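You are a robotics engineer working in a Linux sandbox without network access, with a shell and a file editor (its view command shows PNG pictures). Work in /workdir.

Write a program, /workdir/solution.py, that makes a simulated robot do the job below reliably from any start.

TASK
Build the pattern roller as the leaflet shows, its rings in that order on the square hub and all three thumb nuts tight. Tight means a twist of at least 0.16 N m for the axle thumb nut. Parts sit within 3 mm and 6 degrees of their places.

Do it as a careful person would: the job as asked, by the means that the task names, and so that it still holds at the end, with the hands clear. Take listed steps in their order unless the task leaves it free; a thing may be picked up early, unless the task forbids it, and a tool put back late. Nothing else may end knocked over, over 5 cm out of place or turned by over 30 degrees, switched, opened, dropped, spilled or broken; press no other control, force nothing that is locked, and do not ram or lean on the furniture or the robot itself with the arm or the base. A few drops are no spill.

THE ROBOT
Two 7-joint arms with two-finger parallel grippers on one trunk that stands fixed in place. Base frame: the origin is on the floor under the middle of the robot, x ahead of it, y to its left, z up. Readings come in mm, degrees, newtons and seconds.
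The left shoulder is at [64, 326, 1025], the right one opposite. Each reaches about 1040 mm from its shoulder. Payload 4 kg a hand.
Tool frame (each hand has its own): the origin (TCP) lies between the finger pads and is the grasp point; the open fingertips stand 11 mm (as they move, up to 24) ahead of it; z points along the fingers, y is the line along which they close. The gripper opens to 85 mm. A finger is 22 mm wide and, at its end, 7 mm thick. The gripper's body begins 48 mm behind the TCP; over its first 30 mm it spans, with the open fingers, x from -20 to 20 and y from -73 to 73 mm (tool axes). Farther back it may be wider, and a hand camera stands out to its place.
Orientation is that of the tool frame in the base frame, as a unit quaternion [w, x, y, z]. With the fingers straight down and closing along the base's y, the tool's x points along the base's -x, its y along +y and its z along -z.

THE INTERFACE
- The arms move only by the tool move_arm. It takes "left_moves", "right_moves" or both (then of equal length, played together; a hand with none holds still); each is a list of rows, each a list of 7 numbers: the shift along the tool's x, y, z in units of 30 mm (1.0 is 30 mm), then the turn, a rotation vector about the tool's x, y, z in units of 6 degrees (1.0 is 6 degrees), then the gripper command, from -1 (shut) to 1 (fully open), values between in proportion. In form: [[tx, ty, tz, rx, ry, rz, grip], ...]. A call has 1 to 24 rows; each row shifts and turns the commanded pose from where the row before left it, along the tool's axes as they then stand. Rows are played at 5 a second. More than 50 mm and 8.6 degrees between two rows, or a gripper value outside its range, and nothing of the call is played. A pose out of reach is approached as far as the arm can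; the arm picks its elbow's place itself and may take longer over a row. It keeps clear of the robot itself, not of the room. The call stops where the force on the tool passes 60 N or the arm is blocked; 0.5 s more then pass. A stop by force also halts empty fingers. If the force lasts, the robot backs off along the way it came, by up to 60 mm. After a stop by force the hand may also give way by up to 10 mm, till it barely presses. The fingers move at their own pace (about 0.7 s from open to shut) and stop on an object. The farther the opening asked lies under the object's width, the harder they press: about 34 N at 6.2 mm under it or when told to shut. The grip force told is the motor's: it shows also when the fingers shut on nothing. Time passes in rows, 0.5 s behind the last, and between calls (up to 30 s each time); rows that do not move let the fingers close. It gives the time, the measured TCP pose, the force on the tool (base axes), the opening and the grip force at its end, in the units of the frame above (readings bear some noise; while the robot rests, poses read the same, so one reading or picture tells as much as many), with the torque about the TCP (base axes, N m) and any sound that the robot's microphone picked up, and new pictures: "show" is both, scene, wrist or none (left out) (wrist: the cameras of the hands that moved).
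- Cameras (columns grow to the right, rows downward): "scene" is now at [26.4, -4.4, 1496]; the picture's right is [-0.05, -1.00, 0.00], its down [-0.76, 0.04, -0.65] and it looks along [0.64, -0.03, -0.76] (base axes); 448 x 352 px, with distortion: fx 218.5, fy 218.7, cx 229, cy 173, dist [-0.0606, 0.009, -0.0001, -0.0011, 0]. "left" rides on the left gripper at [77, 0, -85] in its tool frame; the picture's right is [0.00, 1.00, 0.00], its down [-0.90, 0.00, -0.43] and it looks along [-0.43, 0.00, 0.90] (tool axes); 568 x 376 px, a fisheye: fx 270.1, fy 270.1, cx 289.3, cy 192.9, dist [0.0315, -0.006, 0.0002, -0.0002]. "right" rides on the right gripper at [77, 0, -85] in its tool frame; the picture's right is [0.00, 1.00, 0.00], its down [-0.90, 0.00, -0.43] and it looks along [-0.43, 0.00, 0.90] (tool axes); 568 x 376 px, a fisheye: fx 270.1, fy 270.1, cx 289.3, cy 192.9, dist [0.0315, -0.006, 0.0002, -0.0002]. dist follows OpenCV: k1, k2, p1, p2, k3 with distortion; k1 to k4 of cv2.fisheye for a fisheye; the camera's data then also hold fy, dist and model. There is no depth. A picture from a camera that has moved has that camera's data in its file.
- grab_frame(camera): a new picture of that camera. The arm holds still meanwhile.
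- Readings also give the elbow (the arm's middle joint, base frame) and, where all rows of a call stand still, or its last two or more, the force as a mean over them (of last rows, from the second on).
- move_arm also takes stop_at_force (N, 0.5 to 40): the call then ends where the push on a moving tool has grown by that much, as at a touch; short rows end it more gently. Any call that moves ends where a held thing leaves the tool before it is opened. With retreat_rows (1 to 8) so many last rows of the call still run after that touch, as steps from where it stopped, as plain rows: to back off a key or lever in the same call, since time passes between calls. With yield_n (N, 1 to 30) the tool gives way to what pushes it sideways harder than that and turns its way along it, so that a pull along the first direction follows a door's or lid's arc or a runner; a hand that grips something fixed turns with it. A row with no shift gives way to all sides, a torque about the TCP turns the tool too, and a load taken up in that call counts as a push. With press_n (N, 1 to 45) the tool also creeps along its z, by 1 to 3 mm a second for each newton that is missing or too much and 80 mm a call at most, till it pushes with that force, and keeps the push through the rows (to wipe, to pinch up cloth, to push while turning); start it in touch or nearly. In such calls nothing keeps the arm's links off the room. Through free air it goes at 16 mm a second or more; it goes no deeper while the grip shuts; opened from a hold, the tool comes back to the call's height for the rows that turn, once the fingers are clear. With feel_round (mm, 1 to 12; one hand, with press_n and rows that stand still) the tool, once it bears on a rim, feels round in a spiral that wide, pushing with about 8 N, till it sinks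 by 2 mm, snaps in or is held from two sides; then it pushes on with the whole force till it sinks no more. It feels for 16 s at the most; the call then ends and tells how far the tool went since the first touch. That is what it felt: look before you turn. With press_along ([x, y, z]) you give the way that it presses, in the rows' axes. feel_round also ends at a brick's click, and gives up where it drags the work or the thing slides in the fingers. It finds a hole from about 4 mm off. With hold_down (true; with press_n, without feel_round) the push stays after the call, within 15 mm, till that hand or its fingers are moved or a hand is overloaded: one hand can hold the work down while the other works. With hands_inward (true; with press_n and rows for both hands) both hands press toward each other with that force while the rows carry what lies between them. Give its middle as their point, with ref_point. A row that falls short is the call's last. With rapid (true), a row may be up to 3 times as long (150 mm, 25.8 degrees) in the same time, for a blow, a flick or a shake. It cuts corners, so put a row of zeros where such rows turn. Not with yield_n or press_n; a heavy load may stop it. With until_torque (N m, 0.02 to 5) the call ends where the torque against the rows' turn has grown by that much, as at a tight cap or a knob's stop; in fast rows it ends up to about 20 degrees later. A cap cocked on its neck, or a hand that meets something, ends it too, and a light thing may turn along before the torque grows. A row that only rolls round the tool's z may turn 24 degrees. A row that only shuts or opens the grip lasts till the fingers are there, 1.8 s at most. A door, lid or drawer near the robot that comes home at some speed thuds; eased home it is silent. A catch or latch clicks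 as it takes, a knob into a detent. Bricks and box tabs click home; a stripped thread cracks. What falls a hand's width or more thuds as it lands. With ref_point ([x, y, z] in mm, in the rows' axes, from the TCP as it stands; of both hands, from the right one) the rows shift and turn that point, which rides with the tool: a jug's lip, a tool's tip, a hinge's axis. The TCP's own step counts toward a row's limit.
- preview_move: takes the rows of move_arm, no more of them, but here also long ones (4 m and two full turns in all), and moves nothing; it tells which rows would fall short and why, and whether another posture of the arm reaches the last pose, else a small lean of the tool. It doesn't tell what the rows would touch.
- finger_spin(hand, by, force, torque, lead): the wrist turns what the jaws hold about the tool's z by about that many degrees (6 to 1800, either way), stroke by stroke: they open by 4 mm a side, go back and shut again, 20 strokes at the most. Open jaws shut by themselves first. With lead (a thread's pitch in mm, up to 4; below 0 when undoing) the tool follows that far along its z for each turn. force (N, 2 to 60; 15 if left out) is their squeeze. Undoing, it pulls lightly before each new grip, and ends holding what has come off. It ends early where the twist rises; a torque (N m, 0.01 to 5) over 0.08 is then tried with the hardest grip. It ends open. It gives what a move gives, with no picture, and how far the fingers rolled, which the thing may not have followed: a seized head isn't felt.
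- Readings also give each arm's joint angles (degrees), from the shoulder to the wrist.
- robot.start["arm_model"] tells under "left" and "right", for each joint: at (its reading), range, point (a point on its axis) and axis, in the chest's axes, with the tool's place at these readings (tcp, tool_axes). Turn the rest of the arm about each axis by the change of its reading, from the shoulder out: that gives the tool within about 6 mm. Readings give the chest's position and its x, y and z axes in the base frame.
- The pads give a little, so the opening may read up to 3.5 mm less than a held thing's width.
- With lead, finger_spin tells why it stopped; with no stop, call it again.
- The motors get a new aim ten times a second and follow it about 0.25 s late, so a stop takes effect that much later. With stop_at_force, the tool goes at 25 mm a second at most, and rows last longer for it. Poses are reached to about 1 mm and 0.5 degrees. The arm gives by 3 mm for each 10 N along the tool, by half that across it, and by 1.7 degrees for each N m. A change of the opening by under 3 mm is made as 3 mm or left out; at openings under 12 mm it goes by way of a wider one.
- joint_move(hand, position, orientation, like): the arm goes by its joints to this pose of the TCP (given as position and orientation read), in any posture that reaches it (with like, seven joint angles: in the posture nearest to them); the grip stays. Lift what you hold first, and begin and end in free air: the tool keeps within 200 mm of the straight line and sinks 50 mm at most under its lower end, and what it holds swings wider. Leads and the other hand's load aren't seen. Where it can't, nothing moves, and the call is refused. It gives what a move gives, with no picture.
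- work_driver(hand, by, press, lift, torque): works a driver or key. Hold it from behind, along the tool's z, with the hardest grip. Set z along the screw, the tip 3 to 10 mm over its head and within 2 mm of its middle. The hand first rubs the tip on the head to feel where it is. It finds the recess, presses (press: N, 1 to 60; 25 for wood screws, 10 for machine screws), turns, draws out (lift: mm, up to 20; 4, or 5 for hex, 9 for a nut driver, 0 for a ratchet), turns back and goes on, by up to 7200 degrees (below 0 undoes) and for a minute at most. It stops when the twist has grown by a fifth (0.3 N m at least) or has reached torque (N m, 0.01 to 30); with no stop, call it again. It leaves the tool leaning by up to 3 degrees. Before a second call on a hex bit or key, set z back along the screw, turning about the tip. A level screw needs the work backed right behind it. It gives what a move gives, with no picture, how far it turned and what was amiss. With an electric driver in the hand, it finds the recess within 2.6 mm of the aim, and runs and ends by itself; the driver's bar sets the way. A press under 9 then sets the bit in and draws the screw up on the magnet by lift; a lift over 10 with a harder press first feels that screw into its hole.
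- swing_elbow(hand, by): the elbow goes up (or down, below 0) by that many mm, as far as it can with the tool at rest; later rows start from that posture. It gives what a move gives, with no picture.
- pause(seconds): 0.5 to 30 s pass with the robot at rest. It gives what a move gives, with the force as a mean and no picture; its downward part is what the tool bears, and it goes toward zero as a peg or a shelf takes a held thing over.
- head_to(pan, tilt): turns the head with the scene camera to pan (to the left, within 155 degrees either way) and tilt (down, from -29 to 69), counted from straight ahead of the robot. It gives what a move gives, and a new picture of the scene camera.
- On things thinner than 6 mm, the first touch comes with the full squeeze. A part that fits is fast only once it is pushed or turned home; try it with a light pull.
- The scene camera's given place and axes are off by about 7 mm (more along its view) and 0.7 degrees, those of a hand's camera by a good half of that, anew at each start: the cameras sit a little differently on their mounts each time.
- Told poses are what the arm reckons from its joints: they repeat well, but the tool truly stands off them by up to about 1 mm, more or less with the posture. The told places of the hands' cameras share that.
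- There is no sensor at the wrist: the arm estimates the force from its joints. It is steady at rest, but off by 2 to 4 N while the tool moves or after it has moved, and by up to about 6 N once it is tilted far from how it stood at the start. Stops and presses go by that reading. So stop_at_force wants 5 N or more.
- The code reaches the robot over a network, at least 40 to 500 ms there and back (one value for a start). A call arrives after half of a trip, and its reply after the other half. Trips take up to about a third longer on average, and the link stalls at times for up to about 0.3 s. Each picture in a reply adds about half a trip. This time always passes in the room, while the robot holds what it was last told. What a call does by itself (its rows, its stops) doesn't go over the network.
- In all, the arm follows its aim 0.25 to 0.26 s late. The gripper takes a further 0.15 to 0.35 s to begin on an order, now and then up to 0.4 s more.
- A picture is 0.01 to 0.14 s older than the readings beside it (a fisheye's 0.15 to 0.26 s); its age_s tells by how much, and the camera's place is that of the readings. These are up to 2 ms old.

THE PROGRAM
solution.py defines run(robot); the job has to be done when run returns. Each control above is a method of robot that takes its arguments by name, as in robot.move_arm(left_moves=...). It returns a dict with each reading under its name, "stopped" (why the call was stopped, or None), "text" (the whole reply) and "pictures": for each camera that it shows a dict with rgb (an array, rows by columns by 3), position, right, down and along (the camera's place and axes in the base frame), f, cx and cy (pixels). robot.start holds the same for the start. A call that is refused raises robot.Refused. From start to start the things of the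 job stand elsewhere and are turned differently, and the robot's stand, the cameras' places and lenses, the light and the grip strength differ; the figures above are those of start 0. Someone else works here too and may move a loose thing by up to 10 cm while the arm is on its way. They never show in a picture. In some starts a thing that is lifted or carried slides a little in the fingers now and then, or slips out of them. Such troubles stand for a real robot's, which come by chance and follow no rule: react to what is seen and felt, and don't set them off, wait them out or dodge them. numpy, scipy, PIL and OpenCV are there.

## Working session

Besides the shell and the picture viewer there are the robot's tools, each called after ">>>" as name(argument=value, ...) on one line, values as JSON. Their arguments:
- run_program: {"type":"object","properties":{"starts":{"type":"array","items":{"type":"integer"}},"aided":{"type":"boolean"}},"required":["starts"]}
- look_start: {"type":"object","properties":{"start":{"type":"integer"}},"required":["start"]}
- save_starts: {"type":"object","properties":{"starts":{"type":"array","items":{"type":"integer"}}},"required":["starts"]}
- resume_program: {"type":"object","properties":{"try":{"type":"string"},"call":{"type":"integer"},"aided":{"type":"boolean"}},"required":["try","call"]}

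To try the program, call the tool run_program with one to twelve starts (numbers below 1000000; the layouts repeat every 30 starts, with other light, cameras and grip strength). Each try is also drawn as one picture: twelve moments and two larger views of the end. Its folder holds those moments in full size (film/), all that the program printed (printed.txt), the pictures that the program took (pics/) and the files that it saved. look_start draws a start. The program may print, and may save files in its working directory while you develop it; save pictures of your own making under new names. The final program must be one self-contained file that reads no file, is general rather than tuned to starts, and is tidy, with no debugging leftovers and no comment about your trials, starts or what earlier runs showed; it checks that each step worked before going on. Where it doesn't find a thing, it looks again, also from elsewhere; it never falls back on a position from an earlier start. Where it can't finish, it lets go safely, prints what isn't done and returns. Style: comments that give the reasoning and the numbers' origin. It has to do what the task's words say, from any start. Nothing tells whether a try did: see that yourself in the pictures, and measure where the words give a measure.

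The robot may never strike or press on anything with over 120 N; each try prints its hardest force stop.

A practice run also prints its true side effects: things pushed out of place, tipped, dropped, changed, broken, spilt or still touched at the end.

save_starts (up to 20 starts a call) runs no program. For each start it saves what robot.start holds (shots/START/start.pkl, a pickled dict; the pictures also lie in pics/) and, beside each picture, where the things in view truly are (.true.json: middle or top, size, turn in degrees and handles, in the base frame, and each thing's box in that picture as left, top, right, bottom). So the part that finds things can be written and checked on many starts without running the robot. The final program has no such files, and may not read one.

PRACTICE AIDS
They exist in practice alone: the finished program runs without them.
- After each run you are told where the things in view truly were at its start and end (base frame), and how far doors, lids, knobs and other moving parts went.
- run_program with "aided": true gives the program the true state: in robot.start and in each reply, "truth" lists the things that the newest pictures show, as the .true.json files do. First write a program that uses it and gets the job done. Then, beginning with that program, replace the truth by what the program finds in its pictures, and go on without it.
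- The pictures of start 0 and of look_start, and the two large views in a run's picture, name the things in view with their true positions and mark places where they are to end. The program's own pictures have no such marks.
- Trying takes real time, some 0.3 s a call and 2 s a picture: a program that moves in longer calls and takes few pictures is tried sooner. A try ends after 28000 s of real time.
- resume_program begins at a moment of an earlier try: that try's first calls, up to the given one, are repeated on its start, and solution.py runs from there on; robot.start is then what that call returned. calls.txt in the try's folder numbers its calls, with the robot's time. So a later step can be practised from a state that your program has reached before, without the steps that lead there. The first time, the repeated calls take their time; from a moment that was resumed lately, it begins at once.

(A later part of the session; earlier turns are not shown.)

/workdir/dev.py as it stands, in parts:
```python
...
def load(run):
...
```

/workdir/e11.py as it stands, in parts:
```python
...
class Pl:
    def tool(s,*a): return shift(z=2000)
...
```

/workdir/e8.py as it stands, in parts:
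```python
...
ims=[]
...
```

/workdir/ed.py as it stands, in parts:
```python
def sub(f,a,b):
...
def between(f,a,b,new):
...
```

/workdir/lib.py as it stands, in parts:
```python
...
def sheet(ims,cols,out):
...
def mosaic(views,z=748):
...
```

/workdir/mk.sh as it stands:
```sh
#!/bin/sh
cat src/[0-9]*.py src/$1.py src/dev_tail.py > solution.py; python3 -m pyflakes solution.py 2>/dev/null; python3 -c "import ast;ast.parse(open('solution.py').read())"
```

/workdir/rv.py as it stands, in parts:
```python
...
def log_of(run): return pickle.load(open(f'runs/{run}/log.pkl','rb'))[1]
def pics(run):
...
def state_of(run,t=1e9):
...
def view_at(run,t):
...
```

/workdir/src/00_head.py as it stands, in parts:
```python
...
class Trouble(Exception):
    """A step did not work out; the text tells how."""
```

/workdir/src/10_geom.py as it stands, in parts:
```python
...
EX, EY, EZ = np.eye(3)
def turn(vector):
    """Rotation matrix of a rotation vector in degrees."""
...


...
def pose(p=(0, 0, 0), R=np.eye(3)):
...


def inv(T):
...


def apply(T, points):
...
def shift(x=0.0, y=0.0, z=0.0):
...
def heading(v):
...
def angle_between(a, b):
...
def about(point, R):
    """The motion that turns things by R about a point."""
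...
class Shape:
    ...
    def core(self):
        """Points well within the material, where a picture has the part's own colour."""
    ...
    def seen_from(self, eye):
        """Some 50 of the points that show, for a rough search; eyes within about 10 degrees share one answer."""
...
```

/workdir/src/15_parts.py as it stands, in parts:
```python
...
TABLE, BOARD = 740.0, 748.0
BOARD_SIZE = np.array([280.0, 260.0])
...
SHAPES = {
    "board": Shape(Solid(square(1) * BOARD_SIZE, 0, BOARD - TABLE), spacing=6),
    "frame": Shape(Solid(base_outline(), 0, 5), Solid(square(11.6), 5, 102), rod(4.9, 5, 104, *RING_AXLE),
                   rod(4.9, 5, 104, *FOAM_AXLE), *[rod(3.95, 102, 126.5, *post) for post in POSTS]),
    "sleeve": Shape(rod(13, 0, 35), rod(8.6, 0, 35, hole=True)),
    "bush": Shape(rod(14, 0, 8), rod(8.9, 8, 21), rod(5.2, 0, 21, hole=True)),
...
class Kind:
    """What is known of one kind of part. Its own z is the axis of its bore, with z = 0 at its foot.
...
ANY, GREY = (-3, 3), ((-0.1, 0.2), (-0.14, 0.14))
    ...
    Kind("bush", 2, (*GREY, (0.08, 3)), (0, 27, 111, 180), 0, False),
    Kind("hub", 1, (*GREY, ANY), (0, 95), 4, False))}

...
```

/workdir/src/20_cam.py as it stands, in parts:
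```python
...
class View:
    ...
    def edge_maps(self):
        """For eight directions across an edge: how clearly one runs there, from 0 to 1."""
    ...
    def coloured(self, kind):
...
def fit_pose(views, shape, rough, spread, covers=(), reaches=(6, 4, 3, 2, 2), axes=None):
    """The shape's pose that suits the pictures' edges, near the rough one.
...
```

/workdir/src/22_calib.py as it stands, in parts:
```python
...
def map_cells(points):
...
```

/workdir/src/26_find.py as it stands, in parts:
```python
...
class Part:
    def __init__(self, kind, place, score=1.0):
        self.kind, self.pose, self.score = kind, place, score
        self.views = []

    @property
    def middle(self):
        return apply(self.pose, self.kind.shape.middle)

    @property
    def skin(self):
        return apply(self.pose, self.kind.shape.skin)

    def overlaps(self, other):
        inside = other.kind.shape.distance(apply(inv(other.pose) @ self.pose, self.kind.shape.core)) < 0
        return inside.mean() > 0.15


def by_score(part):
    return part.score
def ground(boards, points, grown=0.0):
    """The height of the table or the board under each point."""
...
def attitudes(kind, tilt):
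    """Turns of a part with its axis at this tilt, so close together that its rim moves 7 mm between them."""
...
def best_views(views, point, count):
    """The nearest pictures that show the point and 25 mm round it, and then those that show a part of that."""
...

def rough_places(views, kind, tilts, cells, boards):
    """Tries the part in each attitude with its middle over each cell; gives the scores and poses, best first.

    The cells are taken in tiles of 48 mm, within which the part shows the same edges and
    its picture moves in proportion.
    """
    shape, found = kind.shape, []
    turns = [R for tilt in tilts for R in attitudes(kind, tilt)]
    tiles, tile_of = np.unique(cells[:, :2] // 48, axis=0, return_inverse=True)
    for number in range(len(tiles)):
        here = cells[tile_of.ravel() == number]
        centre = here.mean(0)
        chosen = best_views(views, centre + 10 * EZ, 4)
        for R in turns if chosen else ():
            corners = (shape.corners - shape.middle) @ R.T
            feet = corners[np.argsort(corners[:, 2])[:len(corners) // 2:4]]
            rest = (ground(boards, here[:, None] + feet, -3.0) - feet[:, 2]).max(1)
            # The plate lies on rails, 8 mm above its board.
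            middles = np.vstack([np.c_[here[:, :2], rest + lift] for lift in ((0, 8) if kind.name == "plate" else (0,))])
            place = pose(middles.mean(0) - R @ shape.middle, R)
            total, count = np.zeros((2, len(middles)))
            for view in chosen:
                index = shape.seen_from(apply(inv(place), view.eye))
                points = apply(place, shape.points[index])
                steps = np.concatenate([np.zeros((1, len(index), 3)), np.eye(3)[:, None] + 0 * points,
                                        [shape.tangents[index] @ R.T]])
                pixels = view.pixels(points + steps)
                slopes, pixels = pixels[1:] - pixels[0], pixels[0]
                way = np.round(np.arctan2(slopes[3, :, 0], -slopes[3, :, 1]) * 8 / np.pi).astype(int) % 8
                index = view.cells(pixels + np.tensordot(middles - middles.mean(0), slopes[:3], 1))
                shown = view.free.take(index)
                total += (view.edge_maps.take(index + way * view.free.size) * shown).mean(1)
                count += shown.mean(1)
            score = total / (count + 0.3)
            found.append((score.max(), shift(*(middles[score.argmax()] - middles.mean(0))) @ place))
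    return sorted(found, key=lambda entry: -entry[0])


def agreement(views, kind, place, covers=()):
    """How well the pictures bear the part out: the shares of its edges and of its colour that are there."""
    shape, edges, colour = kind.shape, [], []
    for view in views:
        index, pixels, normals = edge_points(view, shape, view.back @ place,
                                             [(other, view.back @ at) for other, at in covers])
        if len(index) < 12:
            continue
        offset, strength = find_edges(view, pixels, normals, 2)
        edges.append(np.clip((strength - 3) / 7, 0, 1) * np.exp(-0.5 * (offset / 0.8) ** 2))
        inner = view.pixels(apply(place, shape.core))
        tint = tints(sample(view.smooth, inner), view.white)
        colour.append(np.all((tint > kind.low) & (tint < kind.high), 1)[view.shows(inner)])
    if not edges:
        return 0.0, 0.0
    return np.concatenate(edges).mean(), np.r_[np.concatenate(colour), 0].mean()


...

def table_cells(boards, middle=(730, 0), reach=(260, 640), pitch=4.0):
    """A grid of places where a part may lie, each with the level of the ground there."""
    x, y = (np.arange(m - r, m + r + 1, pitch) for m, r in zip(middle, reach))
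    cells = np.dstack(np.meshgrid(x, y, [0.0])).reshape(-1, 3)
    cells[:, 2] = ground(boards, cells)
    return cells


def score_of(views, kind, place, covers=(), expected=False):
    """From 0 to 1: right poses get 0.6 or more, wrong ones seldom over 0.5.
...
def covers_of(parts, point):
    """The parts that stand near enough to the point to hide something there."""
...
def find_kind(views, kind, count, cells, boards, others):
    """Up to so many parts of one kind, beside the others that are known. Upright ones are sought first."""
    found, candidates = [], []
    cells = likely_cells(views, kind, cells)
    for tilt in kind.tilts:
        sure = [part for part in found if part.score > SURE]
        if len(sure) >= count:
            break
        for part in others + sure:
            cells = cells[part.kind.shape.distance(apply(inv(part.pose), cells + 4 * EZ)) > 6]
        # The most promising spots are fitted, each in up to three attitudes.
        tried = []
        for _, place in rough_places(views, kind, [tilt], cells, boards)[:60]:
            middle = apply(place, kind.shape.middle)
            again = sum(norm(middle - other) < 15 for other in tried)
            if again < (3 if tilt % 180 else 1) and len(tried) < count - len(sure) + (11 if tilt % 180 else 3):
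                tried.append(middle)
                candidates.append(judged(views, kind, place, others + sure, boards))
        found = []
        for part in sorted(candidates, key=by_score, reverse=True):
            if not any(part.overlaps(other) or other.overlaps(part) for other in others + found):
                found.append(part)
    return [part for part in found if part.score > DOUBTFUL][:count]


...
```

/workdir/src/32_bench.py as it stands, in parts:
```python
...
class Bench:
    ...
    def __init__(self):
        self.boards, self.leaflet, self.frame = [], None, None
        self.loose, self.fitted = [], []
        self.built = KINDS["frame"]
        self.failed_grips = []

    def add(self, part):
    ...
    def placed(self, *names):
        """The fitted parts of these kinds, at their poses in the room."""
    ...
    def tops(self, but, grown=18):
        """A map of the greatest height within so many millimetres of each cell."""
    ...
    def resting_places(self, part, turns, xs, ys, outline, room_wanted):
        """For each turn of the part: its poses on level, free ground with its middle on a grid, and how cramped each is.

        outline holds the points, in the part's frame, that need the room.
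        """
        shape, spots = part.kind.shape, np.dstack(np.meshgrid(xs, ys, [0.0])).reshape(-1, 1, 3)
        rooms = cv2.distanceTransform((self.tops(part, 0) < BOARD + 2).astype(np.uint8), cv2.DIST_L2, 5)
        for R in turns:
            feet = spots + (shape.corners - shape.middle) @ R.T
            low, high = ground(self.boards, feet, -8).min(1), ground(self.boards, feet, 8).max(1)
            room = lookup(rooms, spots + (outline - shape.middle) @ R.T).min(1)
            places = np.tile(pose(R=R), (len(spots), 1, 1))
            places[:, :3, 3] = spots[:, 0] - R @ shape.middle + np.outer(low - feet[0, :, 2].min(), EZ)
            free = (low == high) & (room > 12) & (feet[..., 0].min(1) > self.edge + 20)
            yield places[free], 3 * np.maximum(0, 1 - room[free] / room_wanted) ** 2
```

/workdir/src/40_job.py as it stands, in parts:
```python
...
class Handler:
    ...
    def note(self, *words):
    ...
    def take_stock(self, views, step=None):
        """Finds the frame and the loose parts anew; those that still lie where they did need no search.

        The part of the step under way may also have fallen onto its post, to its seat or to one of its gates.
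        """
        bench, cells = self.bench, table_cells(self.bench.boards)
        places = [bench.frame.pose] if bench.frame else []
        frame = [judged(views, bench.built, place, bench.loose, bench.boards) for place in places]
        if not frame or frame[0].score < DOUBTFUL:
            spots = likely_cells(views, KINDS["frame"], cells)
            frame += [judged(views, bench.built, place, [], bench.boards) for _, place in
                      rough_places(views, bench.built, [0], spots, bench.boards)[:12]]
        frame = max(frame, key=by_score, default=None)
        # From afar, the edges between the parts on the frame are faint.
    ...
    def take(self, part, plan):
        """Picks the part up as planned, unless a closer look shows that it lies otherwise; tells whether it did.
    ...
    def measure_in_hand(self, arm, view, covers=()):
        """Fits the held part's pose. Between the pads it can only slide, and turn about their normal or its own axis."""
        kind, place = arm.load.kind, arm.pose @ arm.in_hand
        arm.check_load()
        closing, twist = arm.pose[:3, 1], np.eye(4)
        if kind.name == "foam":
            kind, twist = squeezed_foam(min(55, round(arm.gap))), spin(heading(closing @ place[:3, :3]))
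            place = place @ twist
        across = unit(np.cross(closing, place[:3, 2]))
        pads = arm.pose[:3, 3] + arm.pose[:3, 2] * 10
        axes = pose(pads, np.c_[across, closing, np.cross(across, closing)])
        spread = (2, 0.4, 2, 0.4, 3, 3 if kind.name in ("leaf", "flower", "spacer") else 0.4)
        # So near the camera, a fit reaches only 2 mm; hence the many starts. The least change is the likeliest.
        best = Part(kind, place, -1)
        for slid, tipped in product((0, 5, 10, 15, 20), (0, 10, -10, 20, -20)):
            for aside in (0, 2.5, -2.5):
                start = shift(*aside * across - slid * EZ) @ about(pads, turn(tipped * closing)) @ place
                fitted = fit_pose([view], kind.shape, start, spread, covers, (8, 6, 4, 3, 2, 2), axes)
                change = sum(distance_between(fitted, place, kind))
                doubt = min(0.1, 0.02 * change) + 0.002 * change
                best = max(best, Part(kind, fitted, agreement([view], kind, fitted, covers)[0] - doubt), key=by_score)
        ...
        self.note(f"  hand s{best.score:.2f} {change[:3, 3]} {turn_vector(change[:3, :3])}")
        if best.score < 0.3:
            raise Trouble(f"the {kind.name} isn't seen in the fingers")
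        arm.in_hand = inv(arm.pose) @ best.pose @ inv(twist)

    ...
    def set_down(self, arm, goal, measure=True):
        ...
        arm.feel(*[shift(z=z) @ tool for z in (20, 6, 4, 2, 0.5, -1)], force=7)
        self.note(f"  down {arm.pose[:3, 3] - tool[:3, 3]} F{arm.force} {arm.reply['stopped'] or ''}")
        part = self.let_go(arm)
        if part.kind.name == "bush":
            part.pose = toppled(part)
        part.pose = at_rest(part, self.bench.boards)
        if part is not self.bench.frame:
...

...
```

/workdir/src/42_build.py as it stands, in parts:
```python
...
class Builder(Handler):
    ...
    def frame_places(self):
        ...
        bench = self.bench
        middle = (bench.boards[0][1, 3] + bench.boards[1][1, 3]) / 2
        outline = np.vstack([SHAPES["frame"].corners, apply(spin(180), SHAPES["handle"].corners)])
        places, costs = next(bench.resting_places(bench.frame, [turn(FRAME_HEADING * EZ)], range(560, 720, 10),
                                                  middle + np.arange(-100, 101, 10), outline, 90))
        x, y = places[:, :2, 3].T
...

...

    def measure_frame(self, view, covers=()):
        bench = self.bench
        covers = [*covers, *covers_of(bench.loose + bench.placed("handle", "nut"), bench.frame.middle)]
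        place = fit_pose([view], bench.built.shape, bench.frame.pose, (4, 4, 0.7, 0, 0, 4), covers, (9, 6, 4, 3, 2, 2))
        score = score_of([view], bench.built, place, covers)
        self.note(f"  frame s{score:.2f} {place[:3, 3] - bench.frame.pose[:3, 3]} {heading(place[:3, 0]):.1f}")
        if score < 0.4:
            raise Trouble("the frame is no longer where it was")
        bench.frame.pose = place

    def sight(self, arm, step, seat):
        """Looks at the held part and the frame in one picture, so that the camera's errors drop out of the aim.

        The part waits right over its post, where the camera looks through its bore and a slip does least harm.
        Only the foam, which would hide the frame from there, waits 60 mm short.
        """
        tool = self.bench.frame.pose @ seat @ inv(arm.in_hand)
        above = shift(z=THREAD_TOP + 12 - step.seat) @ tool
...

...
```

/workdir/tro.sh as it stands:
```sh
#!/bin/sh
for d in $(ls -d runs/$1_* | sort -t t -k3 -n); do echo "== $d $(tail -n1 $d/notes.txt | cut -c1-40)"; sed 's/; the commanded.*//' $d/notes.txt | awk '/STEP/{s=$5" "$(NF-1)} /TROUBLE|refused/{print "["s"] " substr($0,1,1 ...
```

View /workdir/v/s.png

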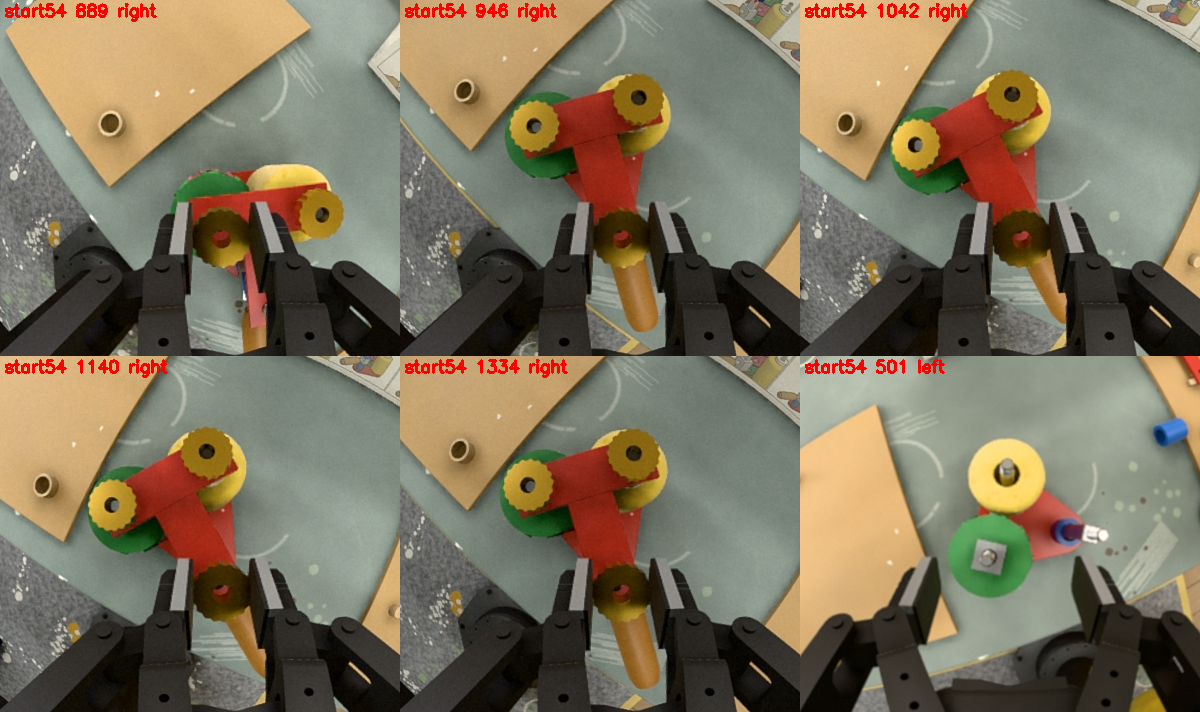

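```bash
cd /workdir && f() { sed 's/; the commanded.*//' runs/026_start$1/notes.txt | awk -v a=$2 -v b=$3 '$1>=a && $1<=b' | cut -c1-150; }; echo 31; f 31 640 740; echo 56; f 56 600 685; echo 32; f 32 730 830; echo 36; f 36 485 560;  echo 34; f 34 425 520; echo 55; f 55 560 660; python3 - <<'EOF'
from rv import *
np.set_printoptions(precision=2,suppress=True,linewidth=200)
S=state_of('026_start44',586)
for n,p in S['loose']: print(n,apply(p,SHAPES[n].middle),p[:3,2],angle_between(p[:3,2],EZ))
print([ (b[:3,3],heading(b[:3,0])) for b in S['boards']])
EOF
```

```text
31
642   grip True gap 27.6 41.8N F[ 1.2  2.3 -1.8] 
647   hand s0.57 [ 0.3  0.6 -0.4] [ 0.1 -0.5  0. ]
650   down [ 0.5 -0.1 -0.6] F[-0.9  2.8  2. ] 
653  plan nut right cost 0.9 at [ 551. -225.  755.] tilt 0 pick az7/l24 put az38/l24
655   look nut s0.97 moved 0.8 0.0
658   look nut s0.05 moved 0.5 0.1
658 TROUBLE the nut is no longer where it was
708 stock 0.66 nut70 nut63
708  plan nut right cost 0.9 at [ 562. -311.  755.] tilt 0 pick az16/l24 put az42/l24
738   look nut s0.97 moved 1.9 0.0
56
601   lower h126.9/118.5 off[0.9 0. ] F[-2.2  0.7 -0.8] stopped in row 7
605   lower h118.5/118.5 off[0.5 0.8] F[-3.2  0.7  1.7] 
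609   frame s0.79 [0.2 0.4 0.6] 61.1
609   confirm 0.77 0.99 dz 2.4 yaw 0.0
609 STEP fit the nut on the tie post at 118.5 mm
609  plan nut right cost 1.1 at [ 611. -407.  751.] tilt 43 pick az-80/l-42s-10 put az1/l-0
615   look nut s0.95 moved 0.7 2.1
617   look nut s0.14 moved 1.6 7.5
617 TROUBLE the nut is no longer where it was
659 stock 0.57 nut76
659  plan nut right cost 0.0 at [ 553. -448.  747.] tilt 0 pick az-17/l24 put az16/l24
665   look nut s0.97 moved 0.9 0.0
668   look nut s0.82 moved 0.5 0.0
672   grip True gap 27.9 30.7N F[-2.4  0.  -0.4] 
678   hand s0.58 [0.  0.5 0.1] [ 0. -0.  0.]
678   frame s0.76 [ 0.4 -0.4  0.8] 60.9
682   probe h128.1 F[-2.4  0.4  0.4]
32
734   look nut s0.87 moved 0.5 1.2
737   look nut s0.84 moved 0.6 1.5
741   grip True gap 28.1 37.4N F[0.2 0.5 2.7] 
745 TROUBLE the right arm was stopped: stopped in row 7 (right hand): the held thing left the tool
796 stock 0.58 nut84
796  plan nut right cost 0.1 at [ 581. -270.  755.] tilt 0 pick az-1/l24 put az30/l24
813   look nut s0.98 moved 0.5 0.0
815   look nut s0.77 moved 1.2 0.0
820   grip True gap 27.8 37.9N F[0.8 0.5 3.8] 
824   hand s0.68 [-0.2  0.2 -0.7] [ 0.  -0.4  0. ]
827   down [ 0.3  0.6 -0.8] F[0.9 1.2 3.1] 
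829  plan nut right cost 0.1 at [ 610. -150.  747.] tilt 0 pick az-3/l24 put az27/l24
36
487  plan handle right cost 0.7 at [ 550. -105.  755.] tilt 0 pick az107/l35 put az62/l35
496   look handle s0.64 moved 2.9 0.1
499   look handle s0.02 moved 1.0 0.0
499 TROUBLE the handle is no longer where it was
548 stock 0.69 pla75 nut80 nut72 nut71 sle67 han65
548  plan handle right cost 0.7 at [520. -22. 755.] tilt 0 pick az106/l15 put az61/l15
34
426   look bush s0.76 moved 0.6 0.0
428   look bush s0.71 moved 6.7 0.0
432   grip True gap 25.9 40.3N F[-0.5 -0.5  3. ] 
436   hand s0.63 [-0.   1.   6.9] [-0.3 -8.2 -0.1]
436   frame s0.80 [-0.7 -0.2 -0. ] 59.5
440   lower h124.9/84 off[0. 0.] F[-1.4 -0.4  2.3] stopped in row 7
440   hand s0.81 [ 0.4  0.6 -0.7] [-0.2 -0.2 -0. ]
446   lower h93.6/84 off[0.9 0. ] F[-1.9 -0.7  3.5] stopped in row 1
446 TROUBLE the bush has slipped out of the fingers
487 stock 0.72 sle75 pla81 han68 nut88 nut84 nut74 bus88
487 STEP fit the handle on the tie post at 40 mm
487  plan handle right cost 0.7 at [ 713. -395.  763.] tilt 0 pick az-85/l35 put az60/l35
508   look handle s0.72 moved 0.7 4.7
510   look handle s0.70 moved 0.9 0.4
514   grip True gap 25.9 40.5N F[ 0.1  0.3 -1.5] 
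55
563   frame s0.74 [-0.3  0.6  0. ] 58.0
563   confirm 0.69 0.71 dz 0.5 yaw 0.6
563 STEP fit the sleeve on the tie post at 70 mm
563  plan sleeve right cost 2.4 at [ 762. -576.  754.] tilt 88 pick az92/l-47 put az64/l45
567   look sleeve s0.91 moved 3.6 1.5
570   look sleeve s0.83 moved 2.0 0.6
574   grip True gap 24.4 32.1N F[-2.5  1.3  2.9] 
577 TROUBLE the right arm was stopped: stopped in row 9 (right hand): the held thing left the tool
623 stock 0.60 pla80 nut83 nut85 nut78 sle84
623  plan sleeve right cost 1.4 at [ 712. -454.  761.] tilt 90 pick az87/l-45 put az51/l45
641   look sleeve s0.94 moved 4.2 0.7
643   look sleeve s0.88 moved 2.4 0.7
647   grip True gap 25.5 32.0N F[-2.5  1.9  1.5] 
654   hand s0.83 [ 1.3 -0.6  1.3] [ 0.  -0.3 -0.1]
654   frame s0.76 [0.3 0.4 0.1] 57.8
660   lower h70.3/70 off[0. 0.] F[-1.  -0.6  3.1] stopped in row 1
nut [ 701.03 -290.62  755.  ] [-0. -0.  1.] 0.0001240383556392586
nut [ 946.84 -613.65  753.48] [-0.73 -0.68  0.02] 88.86008771950195
[(array([646.11, 371.03, 740.  ]), -2.0287000536765825), (array([ 670.48, -190.4 ,  740.  ]), 7.382018598519652)]
```

```bash
cd /workdir && head -3 runs/026_start44/notes.txt; rm -f v/s.png; python3 e8.py 026s44:0:nut:946,-613 026s44:0:nut:541,-324,752,47
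```

```text
0 STEP stand the frame where both arms reach it
55 stock 0.73 foa79 lea80 lea79 flo93 sle85 sle85 pla78 han73 nut91 nut87 nut53 spa88 spa73 bus83 bus69 hub78
55  plan frame right cost 1.9 at [559.  56. 804.] tilt 0 pick az8/l0 put az150/l0
026s44:0:nut:946,-613 0.5922638790760484 [ 947.53 -614.36  752.77] 89.1577297158743
   [0.72 0.99] [ 0.3  -0.37 -0.04] 403
   [0.45 0.87] [ 0.28 -0.33 -0.1 ] 891
   [0.63 0.99] [ 0.3  -0.45 -0.29] 701
   [0.72 0.99] [ 0.3  -0.37 -0.04] 403
026s44:0:nut:541,-324,752,47 0.496218243949947 [ 537.42 -323.81  754.39] 46.255711680398946
   [0.38 0.86] [ 0.31 -1.05 -0.63] 321
   [0.52 0.64] [ 0.24 -0.57 -0.04] 473
   [0.52 0.65] [ 0.25 -0.5   0.01] 644
   [0.57 0.98] [ 0.29 -0.77 -0.13] 518
```

View /workdir/v/s.png

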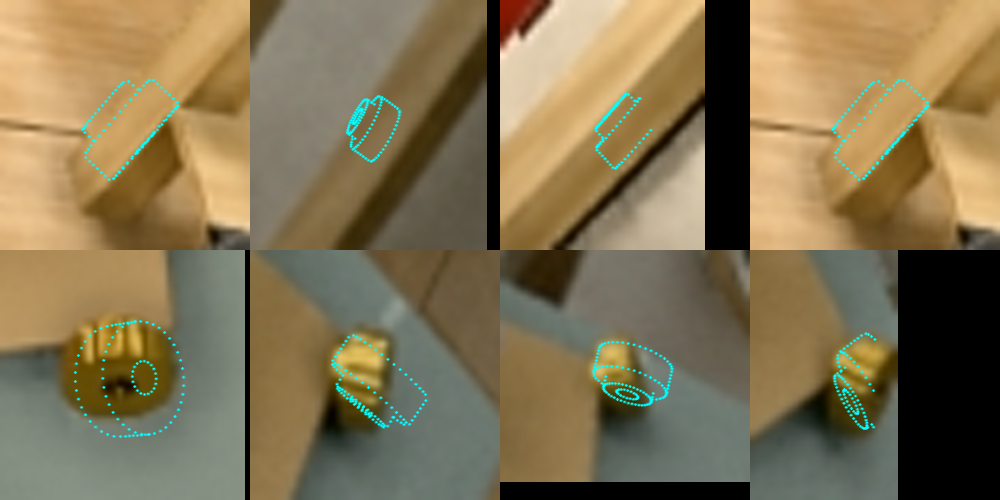

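```bash
cd /workdir && rm -f v/s.png; python3 - <<'EOF'
from rv import *
import functools, rv
rv.log_of=functools.lru_cache(1)(rv.log_of)
np.set_printoptions(precision=0,suppress=True,linewidth=200)
ims=[]
for r in ['026_start44','026_start55','026_start32','026_start31','021_start19','026_start33']:
    P=[p[0] for p in pics(r)]; V=[view_at(r,x) for x in P[:14]]
    S=[k[3] for n,k,_ in rv.log_of(r) if n=='mark' and k[0]=='state'][0]
    m=mosaic(V,740); B=S['boards']; print(r,B[0][:2,3],B[1][:2,3],(B[0]+B[1])[:2,3]/2,S['leaflet'][:2,3])
    m=m[::-1,::-1].copy()
    for y in range(-700,701,100): cv2.putText(m,str(y),(719-y-10,20),0,.6,(0,0,255),2); cv2.line(m,(719-y,20),(719-y,40),(0,0,255),2)
    ims.append(cv2.resize(m,None,fx=.55,fy=.55,interpolation=cv2.INTER_AREA))
sheet(ims,2,'v/s.png')
EOF
```

```text
026_start44 [646. 371.] [ 670. -190.] [658.  90.] [856. 222.]
026_start55 [668. 152.] [ 661. -414.] [ 664. -131.] [880. -34.]
026_start32 [735. 276.] [ 708. -327.] [721. -25.] [ 920. -114.]
026_start31 [677. 358.] [ 661. -215.] [669.  71.] [892.   6.]
021_start19 [712. 216.] [ 703. -363.] [707. -74.] [ 924. -118.]
026_start33 [661. 215.] [ 661. -341.] [661. -63.] [ 904. -158.]
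```

View /workdir/v/s.png

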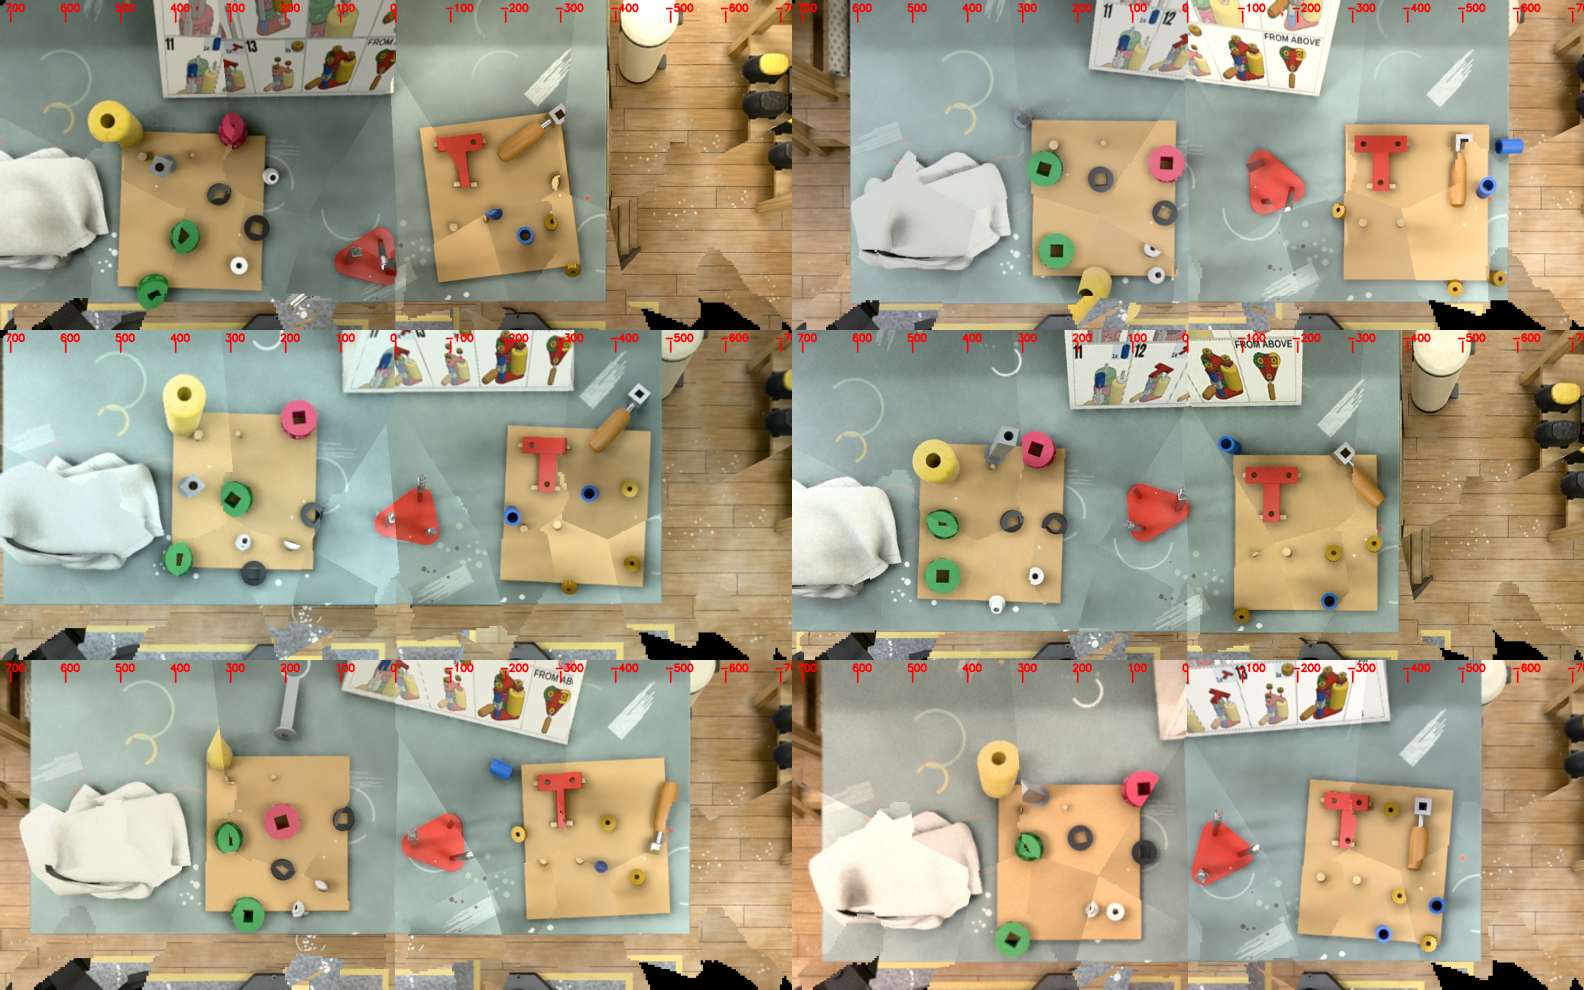

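```bash
cd /workdir && cat > /tmp/p1.py <<'EOF'
from ed import *
sub('15_parts','''    Kind("hub", 1, (*GREY, ANY), (0, 95), 4, False))}''','''    Kind("hub", 1, ((0.03, 0.24), (-0.2, 0.14), (-3, 0.25)), (0, 95), 4, False))}''')
between('26_find','def rough_places','def agreement','''def rough_places(views, kind, tilts, cells, boards):
    """Tries the part in each attitude with its middle over each cell; gives the scores and poses, best first.

    The cells are taken in tiles of 48 mm, within which the part shows the same edges and
    its picture moves in proportion.
    """
    shape, found, paint = kind.shape, [], lru_cache(None)(lambda view: view.coloured(kind))
    turns = [R for tilt in tilts for R in attitudes(kind, tilt)]
    tiles, tile_of = np.unique(cells[:, :2] // 48, axis=0, return_inverse=True)
    for number in range(len(tiles)):
        here = cells[tile_of.ravel() == number]
        chosen = best_views(views, here.mean(0) + 10 * EZ, 4)
        for R in turns if chosen else ():
            corners = (shape.corners - shape.middle) @ R.T
            feet = corners[np.argsort(corners[:, 2])[:len(corners) // 2:4]]
            rest = (ground(boards, here[:, None] + feet, -3.0) - feet[:, 2]).max(1)
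            # The plate lies on rails, 8 mm above its board.
            lifts = (0, 8) if kind.name == "plate" else (0,)
            middles = np.vstack([np.c_[here[:, :2], rest + lift] for lift in lifts])
            place, offsets = pose(middles.mean(0) - R @ shape.middle, R), middles - middles.mean(0)
            edges, colour, count = np.zeros((3, len(middles)))
            for view in chosen:
                index = shape.seen_from(apply(inv(place), view.eye))
                points, n = apply(place, np.vstack([shape.points[index], shape.core[::6]])), len(index)
                pixels = view.pixels(points)
                along = view.pixels(points[:n] + shape.tangents[index] @ R.T) - pixels[:n]
                way = np.round(np.arctan2(along[:, 0], -along[:, 1]) * 8 / np.pi).astype(int) % 8
                slopes = view.pixels(points + np.eye(3)[:, None]) - pixels
                index = view.cells(pixels + np.tensordot(offsets, slopes, 1))
                shown = view.free.take(index)
                edges += (view.edge_maps.take(index[:, :n] + way * view.free.size) * shown[:, :n]).mean(1)
                colour += (paint(view).take(index[:, n:]) * shown[:, n:]).mean(1)
                count += shown.mean(1)
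            score = edges / (count + 0.3) * np.minimum(1, 0.4 + colour / (count + 1e-3))
            found.append((score.max(), shift(*offsets[score.argmax()]) @ place))
    return sorted(found, key=lambda entry: -entry[0])


''')
sub('26_find','''def table_cells(boards, middle=(730, 0), reach=(260, 640), pitch=4.0):
    """A grid of places where a part may lie, each with the level of the ground there."""
''','''def table_cells(boards, middle, reach, pitch):
    """A grid of places round this middle, each with the level of the ground there."""
''')
sub('26_find','cells, boards)[:60]:','cells, boards):')
sub('32_bench','''    @property
    def edge(self):
        """The table ends 38 mm before the boards do."""
        return (self.boards[0][0, 3] + self.boards[1][0, 3] - BOARD_SIZE[0]) / 2 - 38
''','''    @property
    def middle(self):
        """The point between the boards. The table ends 178 mm before it and 470 mm to its right."""
        return (self.boards[0][:2, 3] + self.boards[1][:2, 3]) / 2

    @property
    def edge(self):
        return self.middle[0] - 178

    @property
    def cells(self):
        """All places on the table where a part may lie."""
        return table_cells(self.boards, self.middle + [80, 60], (260, 530), 4.0)
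''')
sub('32_bench','''        self.failed_grips = []
''','''        self.failed_grips, self.taken_ground = [], []
''')
sub('32_bench','''        rooms = cv2.distanceTransform((self.tops(part, 0) < BOARD + 2).astype(np.uint8), cv2.DIST_L2, 5)
''','''        bare = (self.tops(part, 0) < BOARD + 2).astype(np.uint8)
        bare[map_cells(np.reshape(self.taken_ground, (-1, 3)))] = 0
        rooms = cv2.distanceTransform(bare, cv2.DIST_L2, 5)
''')
sub('32_bench','''            free = (low == high) & (room > 12) & (feet[..., 0].min(1) > self.edge + 20)
''','''            # Beyond the boards there is a cloth on one side, and the table's end on the other.
            free = (feet[..., 0].min(1) > self.edge + 20) & (np.abs(feet[..., 1] - self.middle[1]).max(1) < 400)
            free &= (low == high) & (room > 12)
''')
sub('40_job','bench, cells = self.bench, table_cells(self.bench.boards)','bench, cells = self.bench, self.bench.cells')
sub('42_build','''        middle = (bench.boards[0][1, 3] + bench.boards[1][1, 3]) / 2
''','')
sub('42_build','middle + np.arange(-100, 101, 10)','bench.middle[1] + np.arange(-100, 101, 10)')
sub('40_job','''        if best.score < 0.3:
''','''        # A nut's scalloped rim, which mirrors the dark fingers, matches its round model but poorly.
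        if best.score < (0.15 if kind.name == "nut" else 0.3):
''')
EOF
cat ed.py; python3 - < /tmp/p1.py; grep -n "table_cells" src/[0-9]*.py e*.py; time python3 e7.py 026
```

```text
def sub(f,a,b):
    f='src/'+f+'.py'; s=open(f).read(); assert s.count(a)==1,(f,s.count(a),a); open(f,'w').write(s.replace(a,b))
def between(f,a,b,new):
    f='src/'+f+'.py'; s=open(f).read(); i=s.index(a); k=s.index(b,i) if b else len(s); open(f,'w').write(s[:i]+new+s[k:])
src/26_find.py:151:def table_cells(boards, middle, reach, pitch):
src/32_bench.py:63:        return table_cells(self.boards, self.middle + [80, 60], (260, 530), 4.0)
src/40_job.py:121:            cells = table_cells(bench.boards, part.middle, (10, 10), 2.0)
e10.py:6:    cells=likely_cells(V,kind,table_cells(S['boards']))
e12.py:5:kind=KINDS['hub']; B=S['boards']; cells=table_cells(B); c=likely_cells(V,kind,cells)
026s31:0 42s n=16 0.79 foa78 lea92 lea86 flo91 sle82 sle69 pla76 han68 nut82 nut76 nut64 spa88 spa87 bus77 bus75 hub81
   sleeve [ 541. -261.  766.] tilt 0 s0.69 err [-0.  4. -1.]
026s32:0 34s n=16 0.80 foa72 lea88 lea85 flo86 sle81 sle80 pla80 han67 nut88 nut79 nut74 spa85 spa77 bus71 bus71 hub81
026s33:0 39s n=16 0.74 foa75 lea85 lea81 flo75 sle74 sle68 pla74 han67 nut80 nut80 nut73 spa77 spa72 bus61 bus58 hub80
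026s34:0 30s n=16 0.80 foa77 lea88 lea88 flo86 sle89 sle72 pla81 han69 nut89 nut79 nut73 spa88 spa80 bus70 bus70 hub81
026s35:0 35s n=16 0.81 foa73 lea88 lea86 flo87 sle81 sle75 pla72 han72 nut89 nut82 nut79 spa84 spa79 bus74 bus71 hub69
026s36:0 39s n=16 0.75 foa74 lea86 lea84 flo87 sle79 sle71 pla72 han55 nut78 nut72 nut69 spa83 spa81 bus73 bus71 hub75
026s38:0 45s n=16 0.79 foa67 lea90 lea77 flo80 sle85 sle77 pla79 han64 nut87 nut80 nut76 spa82 spa77 bus75 bus72 hub84
026s44:0 31s n=16 0.71 foa78 lea81 lea80 flo92 sle84 sle79 pla77 han73 nut90 nut86 nut70 spa78 spa76 bus79 bus70 hub77
026s54:0 34s n=16 0.80 foa75 lea84 lea83 flo79 sle85 sle75 pla83 han71 nut85 nut82 nut69 spa84 spa78 bus72 bus71 hub87
026s55:0 56s n=16 0.75 foa66 lea77 lea62 flo73 sle79 sle77 pla85 han69 nut87 nut86 nut74 spa70 spa65 bus69 bus66 hub69
026s56:0 38s n=16 0.69 foa76 lea82 lea75 flo79 sle82 sle80 pla79 han67 nut91 nut87 nut80 spa92 spa80 bus77 bus66 hub85
026s57:0 38s n=16 0.64 foa71 lea83 lea75 flo84 sle69 sle68 pla66 han66 nut76 nut72 nut72 spa78 spa69 bus72 bus66 hub77
real	4m8.502s
user	7m39.992s
sys	0m1.902s
```

```bash
cd /workdir && python3 - <<'EOF'
import glob,re,collections
D=collections.defaultdict(list)
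for f in sorted(glob.glob('runs/02[156]_*/notes.txt')):
    k=None
    for l in open(f):
        if ' plan ' in l: k=l.split()[2]
        m=re.search(r'down \[([^\]]*)\]',l)
        if m: D[k].append((float(m[1].split()[2]),f[5:-10],l.split()[0]))
for k,v in D.items(): print(k,len(v),[x[0] for x in sorted(v)[-6:]],sorted(v)[-2:])
EOF
```

```text
frame 42 [-0.1, 0.1, 0.4, 0.7, 2.0, 8.0] [(2.0, '021_start8', '124'), (8.0, '026_start35', '232')]
foam 35 [16.0, 16.8, 16.8, 18.7, 22.2, 22.8] [(22.2, '025_start10', '622'), (22.8, '021_start9', '427')]
bush 16 [0.3, 0.4, 0.4, 0.4, 0.4, 0.7] [(0.4, '021_start5', '291'), (0.7, '021_start13', '354')]
hub 2 [-1.2, 1.1] [(-1.2, '021_start5', '547'), (1.1, '021_start19', '216')]
handle 4 [-0.5, 0.2, 0.8, 2.4] [(0.8, '026_start38', '548'), (2.4, '025_start6', '538')]
sleeve 2 [-0.6, -0.5] [(-0.6, '025_start13', '888'), (-0.5, '026_start35', '261')]
nut 22 [0.7, 0.7, 0.9, 1.0, 1.4, 2.0] [(1.4, '026_start54', '870'), (2.0, '026_start31', '807')]
```

```bash
cd /workdir && cat > /tmp/p2.py <<'EOF'
from ed import *
sub('40_job','''        self.note(f"  down {arm.pose[:3, 3] - tool[:3, 3]} F{arm.force} {arm.reply['stopped'] or ''}")
''','''        self.note(f"  down {arm.pose[:3, 3] - tool[:3, 3]} F{arm.force} {arm.reply['stopped'] or ''}")
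        if measure and not arm.holds_foam and arm.pose[2, 3] > tool[2, 3] + 5:
            self.bench.taken_ground.extend(apply(goal, arm.load.kind.shape.skin))
            raise Trouble(f"something lies where the {arm.load.kind.name} was to stand")
''')
between('42_build','    def measure_frame','    def sight','''    def measure_frame(self, view, covers=()):
        """Fits the frame's pose. It stands loose, so a part that rubs on a post may drag it beyond one fit's reach."""
        bench, fits = self.bench, []
        covers = [*covers, *covers_of(bench.loose + bench.placed("handle", "nut"), bench.frame.middle)]
        for x, y, yaw in [(0, 0, 0), *product((-4, 4), (-4, 4), (-4, 4))]:
            start = shift(x, y) @ about(bench.frame.middle, turn(yaw * EZ)) @ bench.frame.pose
            place = fit_pose([view], bench.built.shape, start, (4, 4, 0.7, 0, 0, 4), covers, (9, 6, 4, 3, 2, 2))
            fits.append(Part(bench.built, place, score_of([view], bench.built, place, covers)))
            if fits[-1].score > 0.6:
                break
        best = max(fits, key=by_score)
        self.note(f"  frame s{best.score:.2f} n{len(fits)} {best.pose[:3, 3] - bench.frame.pose[:3, 3]} {heading(best.pose[:3, 0]):.1f}")
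        if best.score < 0.4:
            raise Trouble("the frame is no longer where it was")
        bench.frame.pose = best.pose

''')
EOF
python3 - < /tmp/p2.py; for d in runs/026_*; do echo "== $d"; sed 's/; the commanded.*//' $d/notes.txt | awk '/STEP/{on=($5=="foam")} on && /hand|lower|confirm|TROUB|plan/' | cut -c1-100; done | head -150
```

```text
== runs/026_start31
417  plan foam left cost 1.8 at [776. 441. 790.] tilt 0 pick az13/l12 put az-16/l12
433   hand s0.59 [-1.8  1.2 -0.4] [-0.5 -0.3  0.2]
440   hand s0.56 [-1.5 -0.1 -0. ] [ 0.  -0.2  0.1]
454   lower h12.6/13 off[0. 0.] F[ 0.1 -1.   3.5] 
454   hand s0.58 [0.4 0.4 1.3] [-0.2 -1.4  0.1]
462   confirm 0.94 0.93 dz -2.1 yaw 0.0
== runs/026_start32
435  plan foam left cost 3.0 at [859. 387. 790.] tilt 0 pick az3/l24 put az-15/l24
452   hand s0.64 [-0.4  0.5 -0.7] [-0.   0.4  0.1]
458   hand s0.63 [-0.1  0.2  0.3] [ 0.1 -0.1  0.1]
472   lower h12.9/13 off[0. 0.] F[-0.2 -0.3  5.1] 
472   hand s0.56 [-0.1 -0.1  1.6] [-0.  -1.2  0. ]
480   confirm 0.90 0.92 dz 0.5 yaw 0.0
== runs/026_start33
495  plan foam left cost 3.1 at [809. 354. 787.] tilt 13 pick az1/l15s9 put az-14/l24
511   hand s0.64 [-0.9 -0.1 -1.3] [-0.2 -1.  -0.1]
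516   hand s0.63 [0.4 0.4 0.4] [-0.1  0.2  0.1]
530   lower h12.6/13 off[0. 0.] F[-1.  -1.9  4.3] 
530   hand s0.70 [-0.3 -0.3  0.7] [ 0.  -1.3 -0.1]
536   confirm 0.86 0.92 dz 0.4 yaw 0.0
== runs/026_start34
379  plan foam left cost 1.8 at [784. 360. 790.] tilt 0 pick az2/l12 put az-18/l12
394   hand s0.55 [-1.3  0.7 -0.5] [ 0.2 -0.1 -0.1]
400   hand s0.69 [-0.6  0.3  0.6] [-0.1 -0.  -0. ]
413   lower h12.7/13 off[0. 0.] F[-0.5 -2.4  6.1] 
413   hand s0.60 [-0.   0.1  0.2] [-0.2 -2.1  0.1]
420   confirm 0.91 0.93 dz -1.8 yaw 0.0
== runs/026_start35
== runs/026_start36
392  plan foam left cost 1.6 at [768. 375. 790.] tilt 0 pick az-3/l12 put az-20/l12
407   hand s0.55 [-0.4 -0.1  0.3] [-0.1  0.8 -0.1]
413   hand s0.71 [-0.1  0.1 -0. ] [ 0.1 -0.  -0. ]
427   lower h11.5/13 off[0. 0.] F[-0.3  1.7  3.3] 
427   hand s0.64 [-0.8  0.3  2.5] [ 0.2 -0.5 -0. ]
432   confirm 0.95 0.93 dz -1.5 yaw 0.0
== runs/026_start38
430  plan foam left cost 0.2 at [816. 289. 787.] tilt 15 pick az-0/l30 put az-16/l45
448   hand s0.60 [1.9 1.1 1.2] [-0.3 -6.5  0. ]
451   hand s0.66 [-0.1  0.3  0.5] [-0.1  0.1 -0. ]
456  plan foam left cost 1.8 at [656. 225. 790.] tilt 0 pick az-13/l12 put az-13/l12
470   hand s0.46 [-2.2  1.5  0.7] [ 0.1 -1.3  0.2]
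475   hand s0.53 [-0.4  0.1  0.5] [-0.2 -0.4 -0. ]
489   lower h13.4/13 off[0. 0.] F[ 0.6 -0.4  3.4] 
489   hand s0.52 [ 1.2 -0.1  0.9] [-0.  -0.9 -0. ]
496   confirm 0.95 0.92 dz -1.1 yaw 0.0
== runs/026_start44
358  plan foam left cost 2.3 at [787. 484. 790.] tilt 0 pick az14/l12 put az-25/l12
379   hand s0.65 [-0.5  1.1 -0.4] [-0.2 -0.4  0. ]
385   hand s0.65 [-0.7  0.3  0.5] [-0.3 -0.3  0. ]
398   lower h10.8/13 off[0. 0.] F[ 1.  -1.1  4.7] 
398   hand s0.59 [ 0.  -0.   2.6] [ 0.4 -1.9  0. ]
405   confirm 0.96 0.94 dz -1.3 yaw 0.0
== runs/026_start54
415  plan foam left cost 3.6 at [810. 401. 787.] tilt 13 pick az12/l13s6 put az-20/l24
433   hand s0.62 [ -8.3   1.2 -10. ] [-0.1  1.3  0.1]
440   hand s0.72 [ 0.  -0.2 -0.4] [0.  0.2 0. ]
453   lower h9.7/13 off[0. 0.] F[ 0.8 -0.5  0.4] 
453   hand s0.64 [-4.4 -0.4 13.5] [ 0. -2.  0.]
458   lower h19.3/13 off[0.9 0. ] F[-1.3  0.9 -0.5] stopped in row 9
458   hand s0.62 [-0.3  0.3  2.5] [0.1 2.9 0.1]
463   lower h22.8/13 off[0.5 0.8] F[-0.4  0.8  0.3] stopped in row 8
463   hand s0.60 [2.5 0.  4.2] [0.  0.  0.1]
470   lower h17.7/13 off[-0.4  0.8] F[-1.6  0.5 -0.4] 
470   hand s0.65 [ 0.7 -0.1  0.9] [-0.  -0.5  0. ]
476   lower h18.6/13 off[0.5 0.8] F[ 0.  -2.2  2.2] 
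476   hand s0.72 [ 1.2 -0.2  0.2] [ 0.2 -0.5  0.1]
480   lower h20.9/13 off[0.  1.6] F[ 0.1 -1.6 -0.4] stopped in row 6
480   hand s0.73 [ 0.9  0.1 -0.1] [ 0.1 -0.4  0.1]
486   lower h22.2/13 off[-0.9  1.6] F[0.2 0.  1.4] stopped in row 4
486   hand s0.66 [ 0.8 -0.3  1.4] [ 0.2 -1.6  0.2]
492   lower h15.0/13 off[-1.3  0.8] F[ 2.4 -0.4  3.5] 
492   hand s0.57 [1.1 0.2 2.8] [0.  0.9 0.1]
501   confirm 0.14 0.86 dz -9.1 yaw 0.0
501 TROUBLE the foam isn't seen at its seat
== runs/026_start55
457  plan foam left cost 1.7 at [511. 166. 788.] tilt 11 pick az2/l23 put az-27/l12
471   hand s0.64 [0.5 0.8 0.1] [-0.1  0.   0.1]
475   hand s0.64 [0.1 0.1 0.1] [-0.4 -0.   0. ]
488   lower h13.2/13 off[0. 0.] F[1.1 1.4 3.8] 
488   hand s0.53 [-0.5  0.2  1. ] [-0.3 -2.4  0.1]
495   confirm 0.96 0.95 dz -0.7 yaw 0.0
== runs/026_start56
349  plan foam left cost 0.1 at [802. 402. 787.] tilt 13 pick az5/l22 put az-7/l35
366   hand s0.60 [-1.8  0.1  0.2] [-0.   3.3  0. ]
371   hand s0.67 [-0.2  0.4  0.2] [-0.1  0.9  0. ]
375  plan foam left cost 1.6 at [654. 194. 790.] tilt 0 pick az-11/l12 put az-26/l12
387   hand s0.50 [-0.7  0.3 -0.6] [-0.1 -0.3  0. ]
391   hand s0.59 [-0.1  0.1  1.1] [ 0.1 -0.2  0.1]
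406   lower h13.4/13 off[0. 0.] F[-1.1 -3.   0.9] 
406   hand s0.64 [-0.1 -0.1  0.3] [ 0.1 -1.8  0. ]
410   confirm 0.95 0.93 dz -0.9 yaw 0.0
== runs/026_start57
408  plan foam left cost 2.4 at [797. 452. 790.] tilt 0 pick az11/l12 put az-17/l12
422   hand s0.61 [-0.8 -0.3  0.4] [-0.3 -0.2  0. ]
428   hand s0.65 [-0.  -0.2  0. ] [ 0.1  0.1 -0.1]
439   lower h20.3/13 off[0. 0.] F[-2.1  0.7 -2.9] stopped in row 2
439   hand s0.54 [0.2 0.1 1.5] [-0.2  0.1  0. ]
446   lower h13.4/13 off[0.9 0. ] F[-1.5 -0.4  0.2] 
446   hand s0.50 [-1.   0.4  2.4] [-0.   0.1 -0.1]
452   confirm 0.96 0.94 dz -1.2 yaw 0.0
```

```bash
cd /workdir && ./mk.sh t12; python3 -c "import solution" && echo ok
```

```text
ok
```

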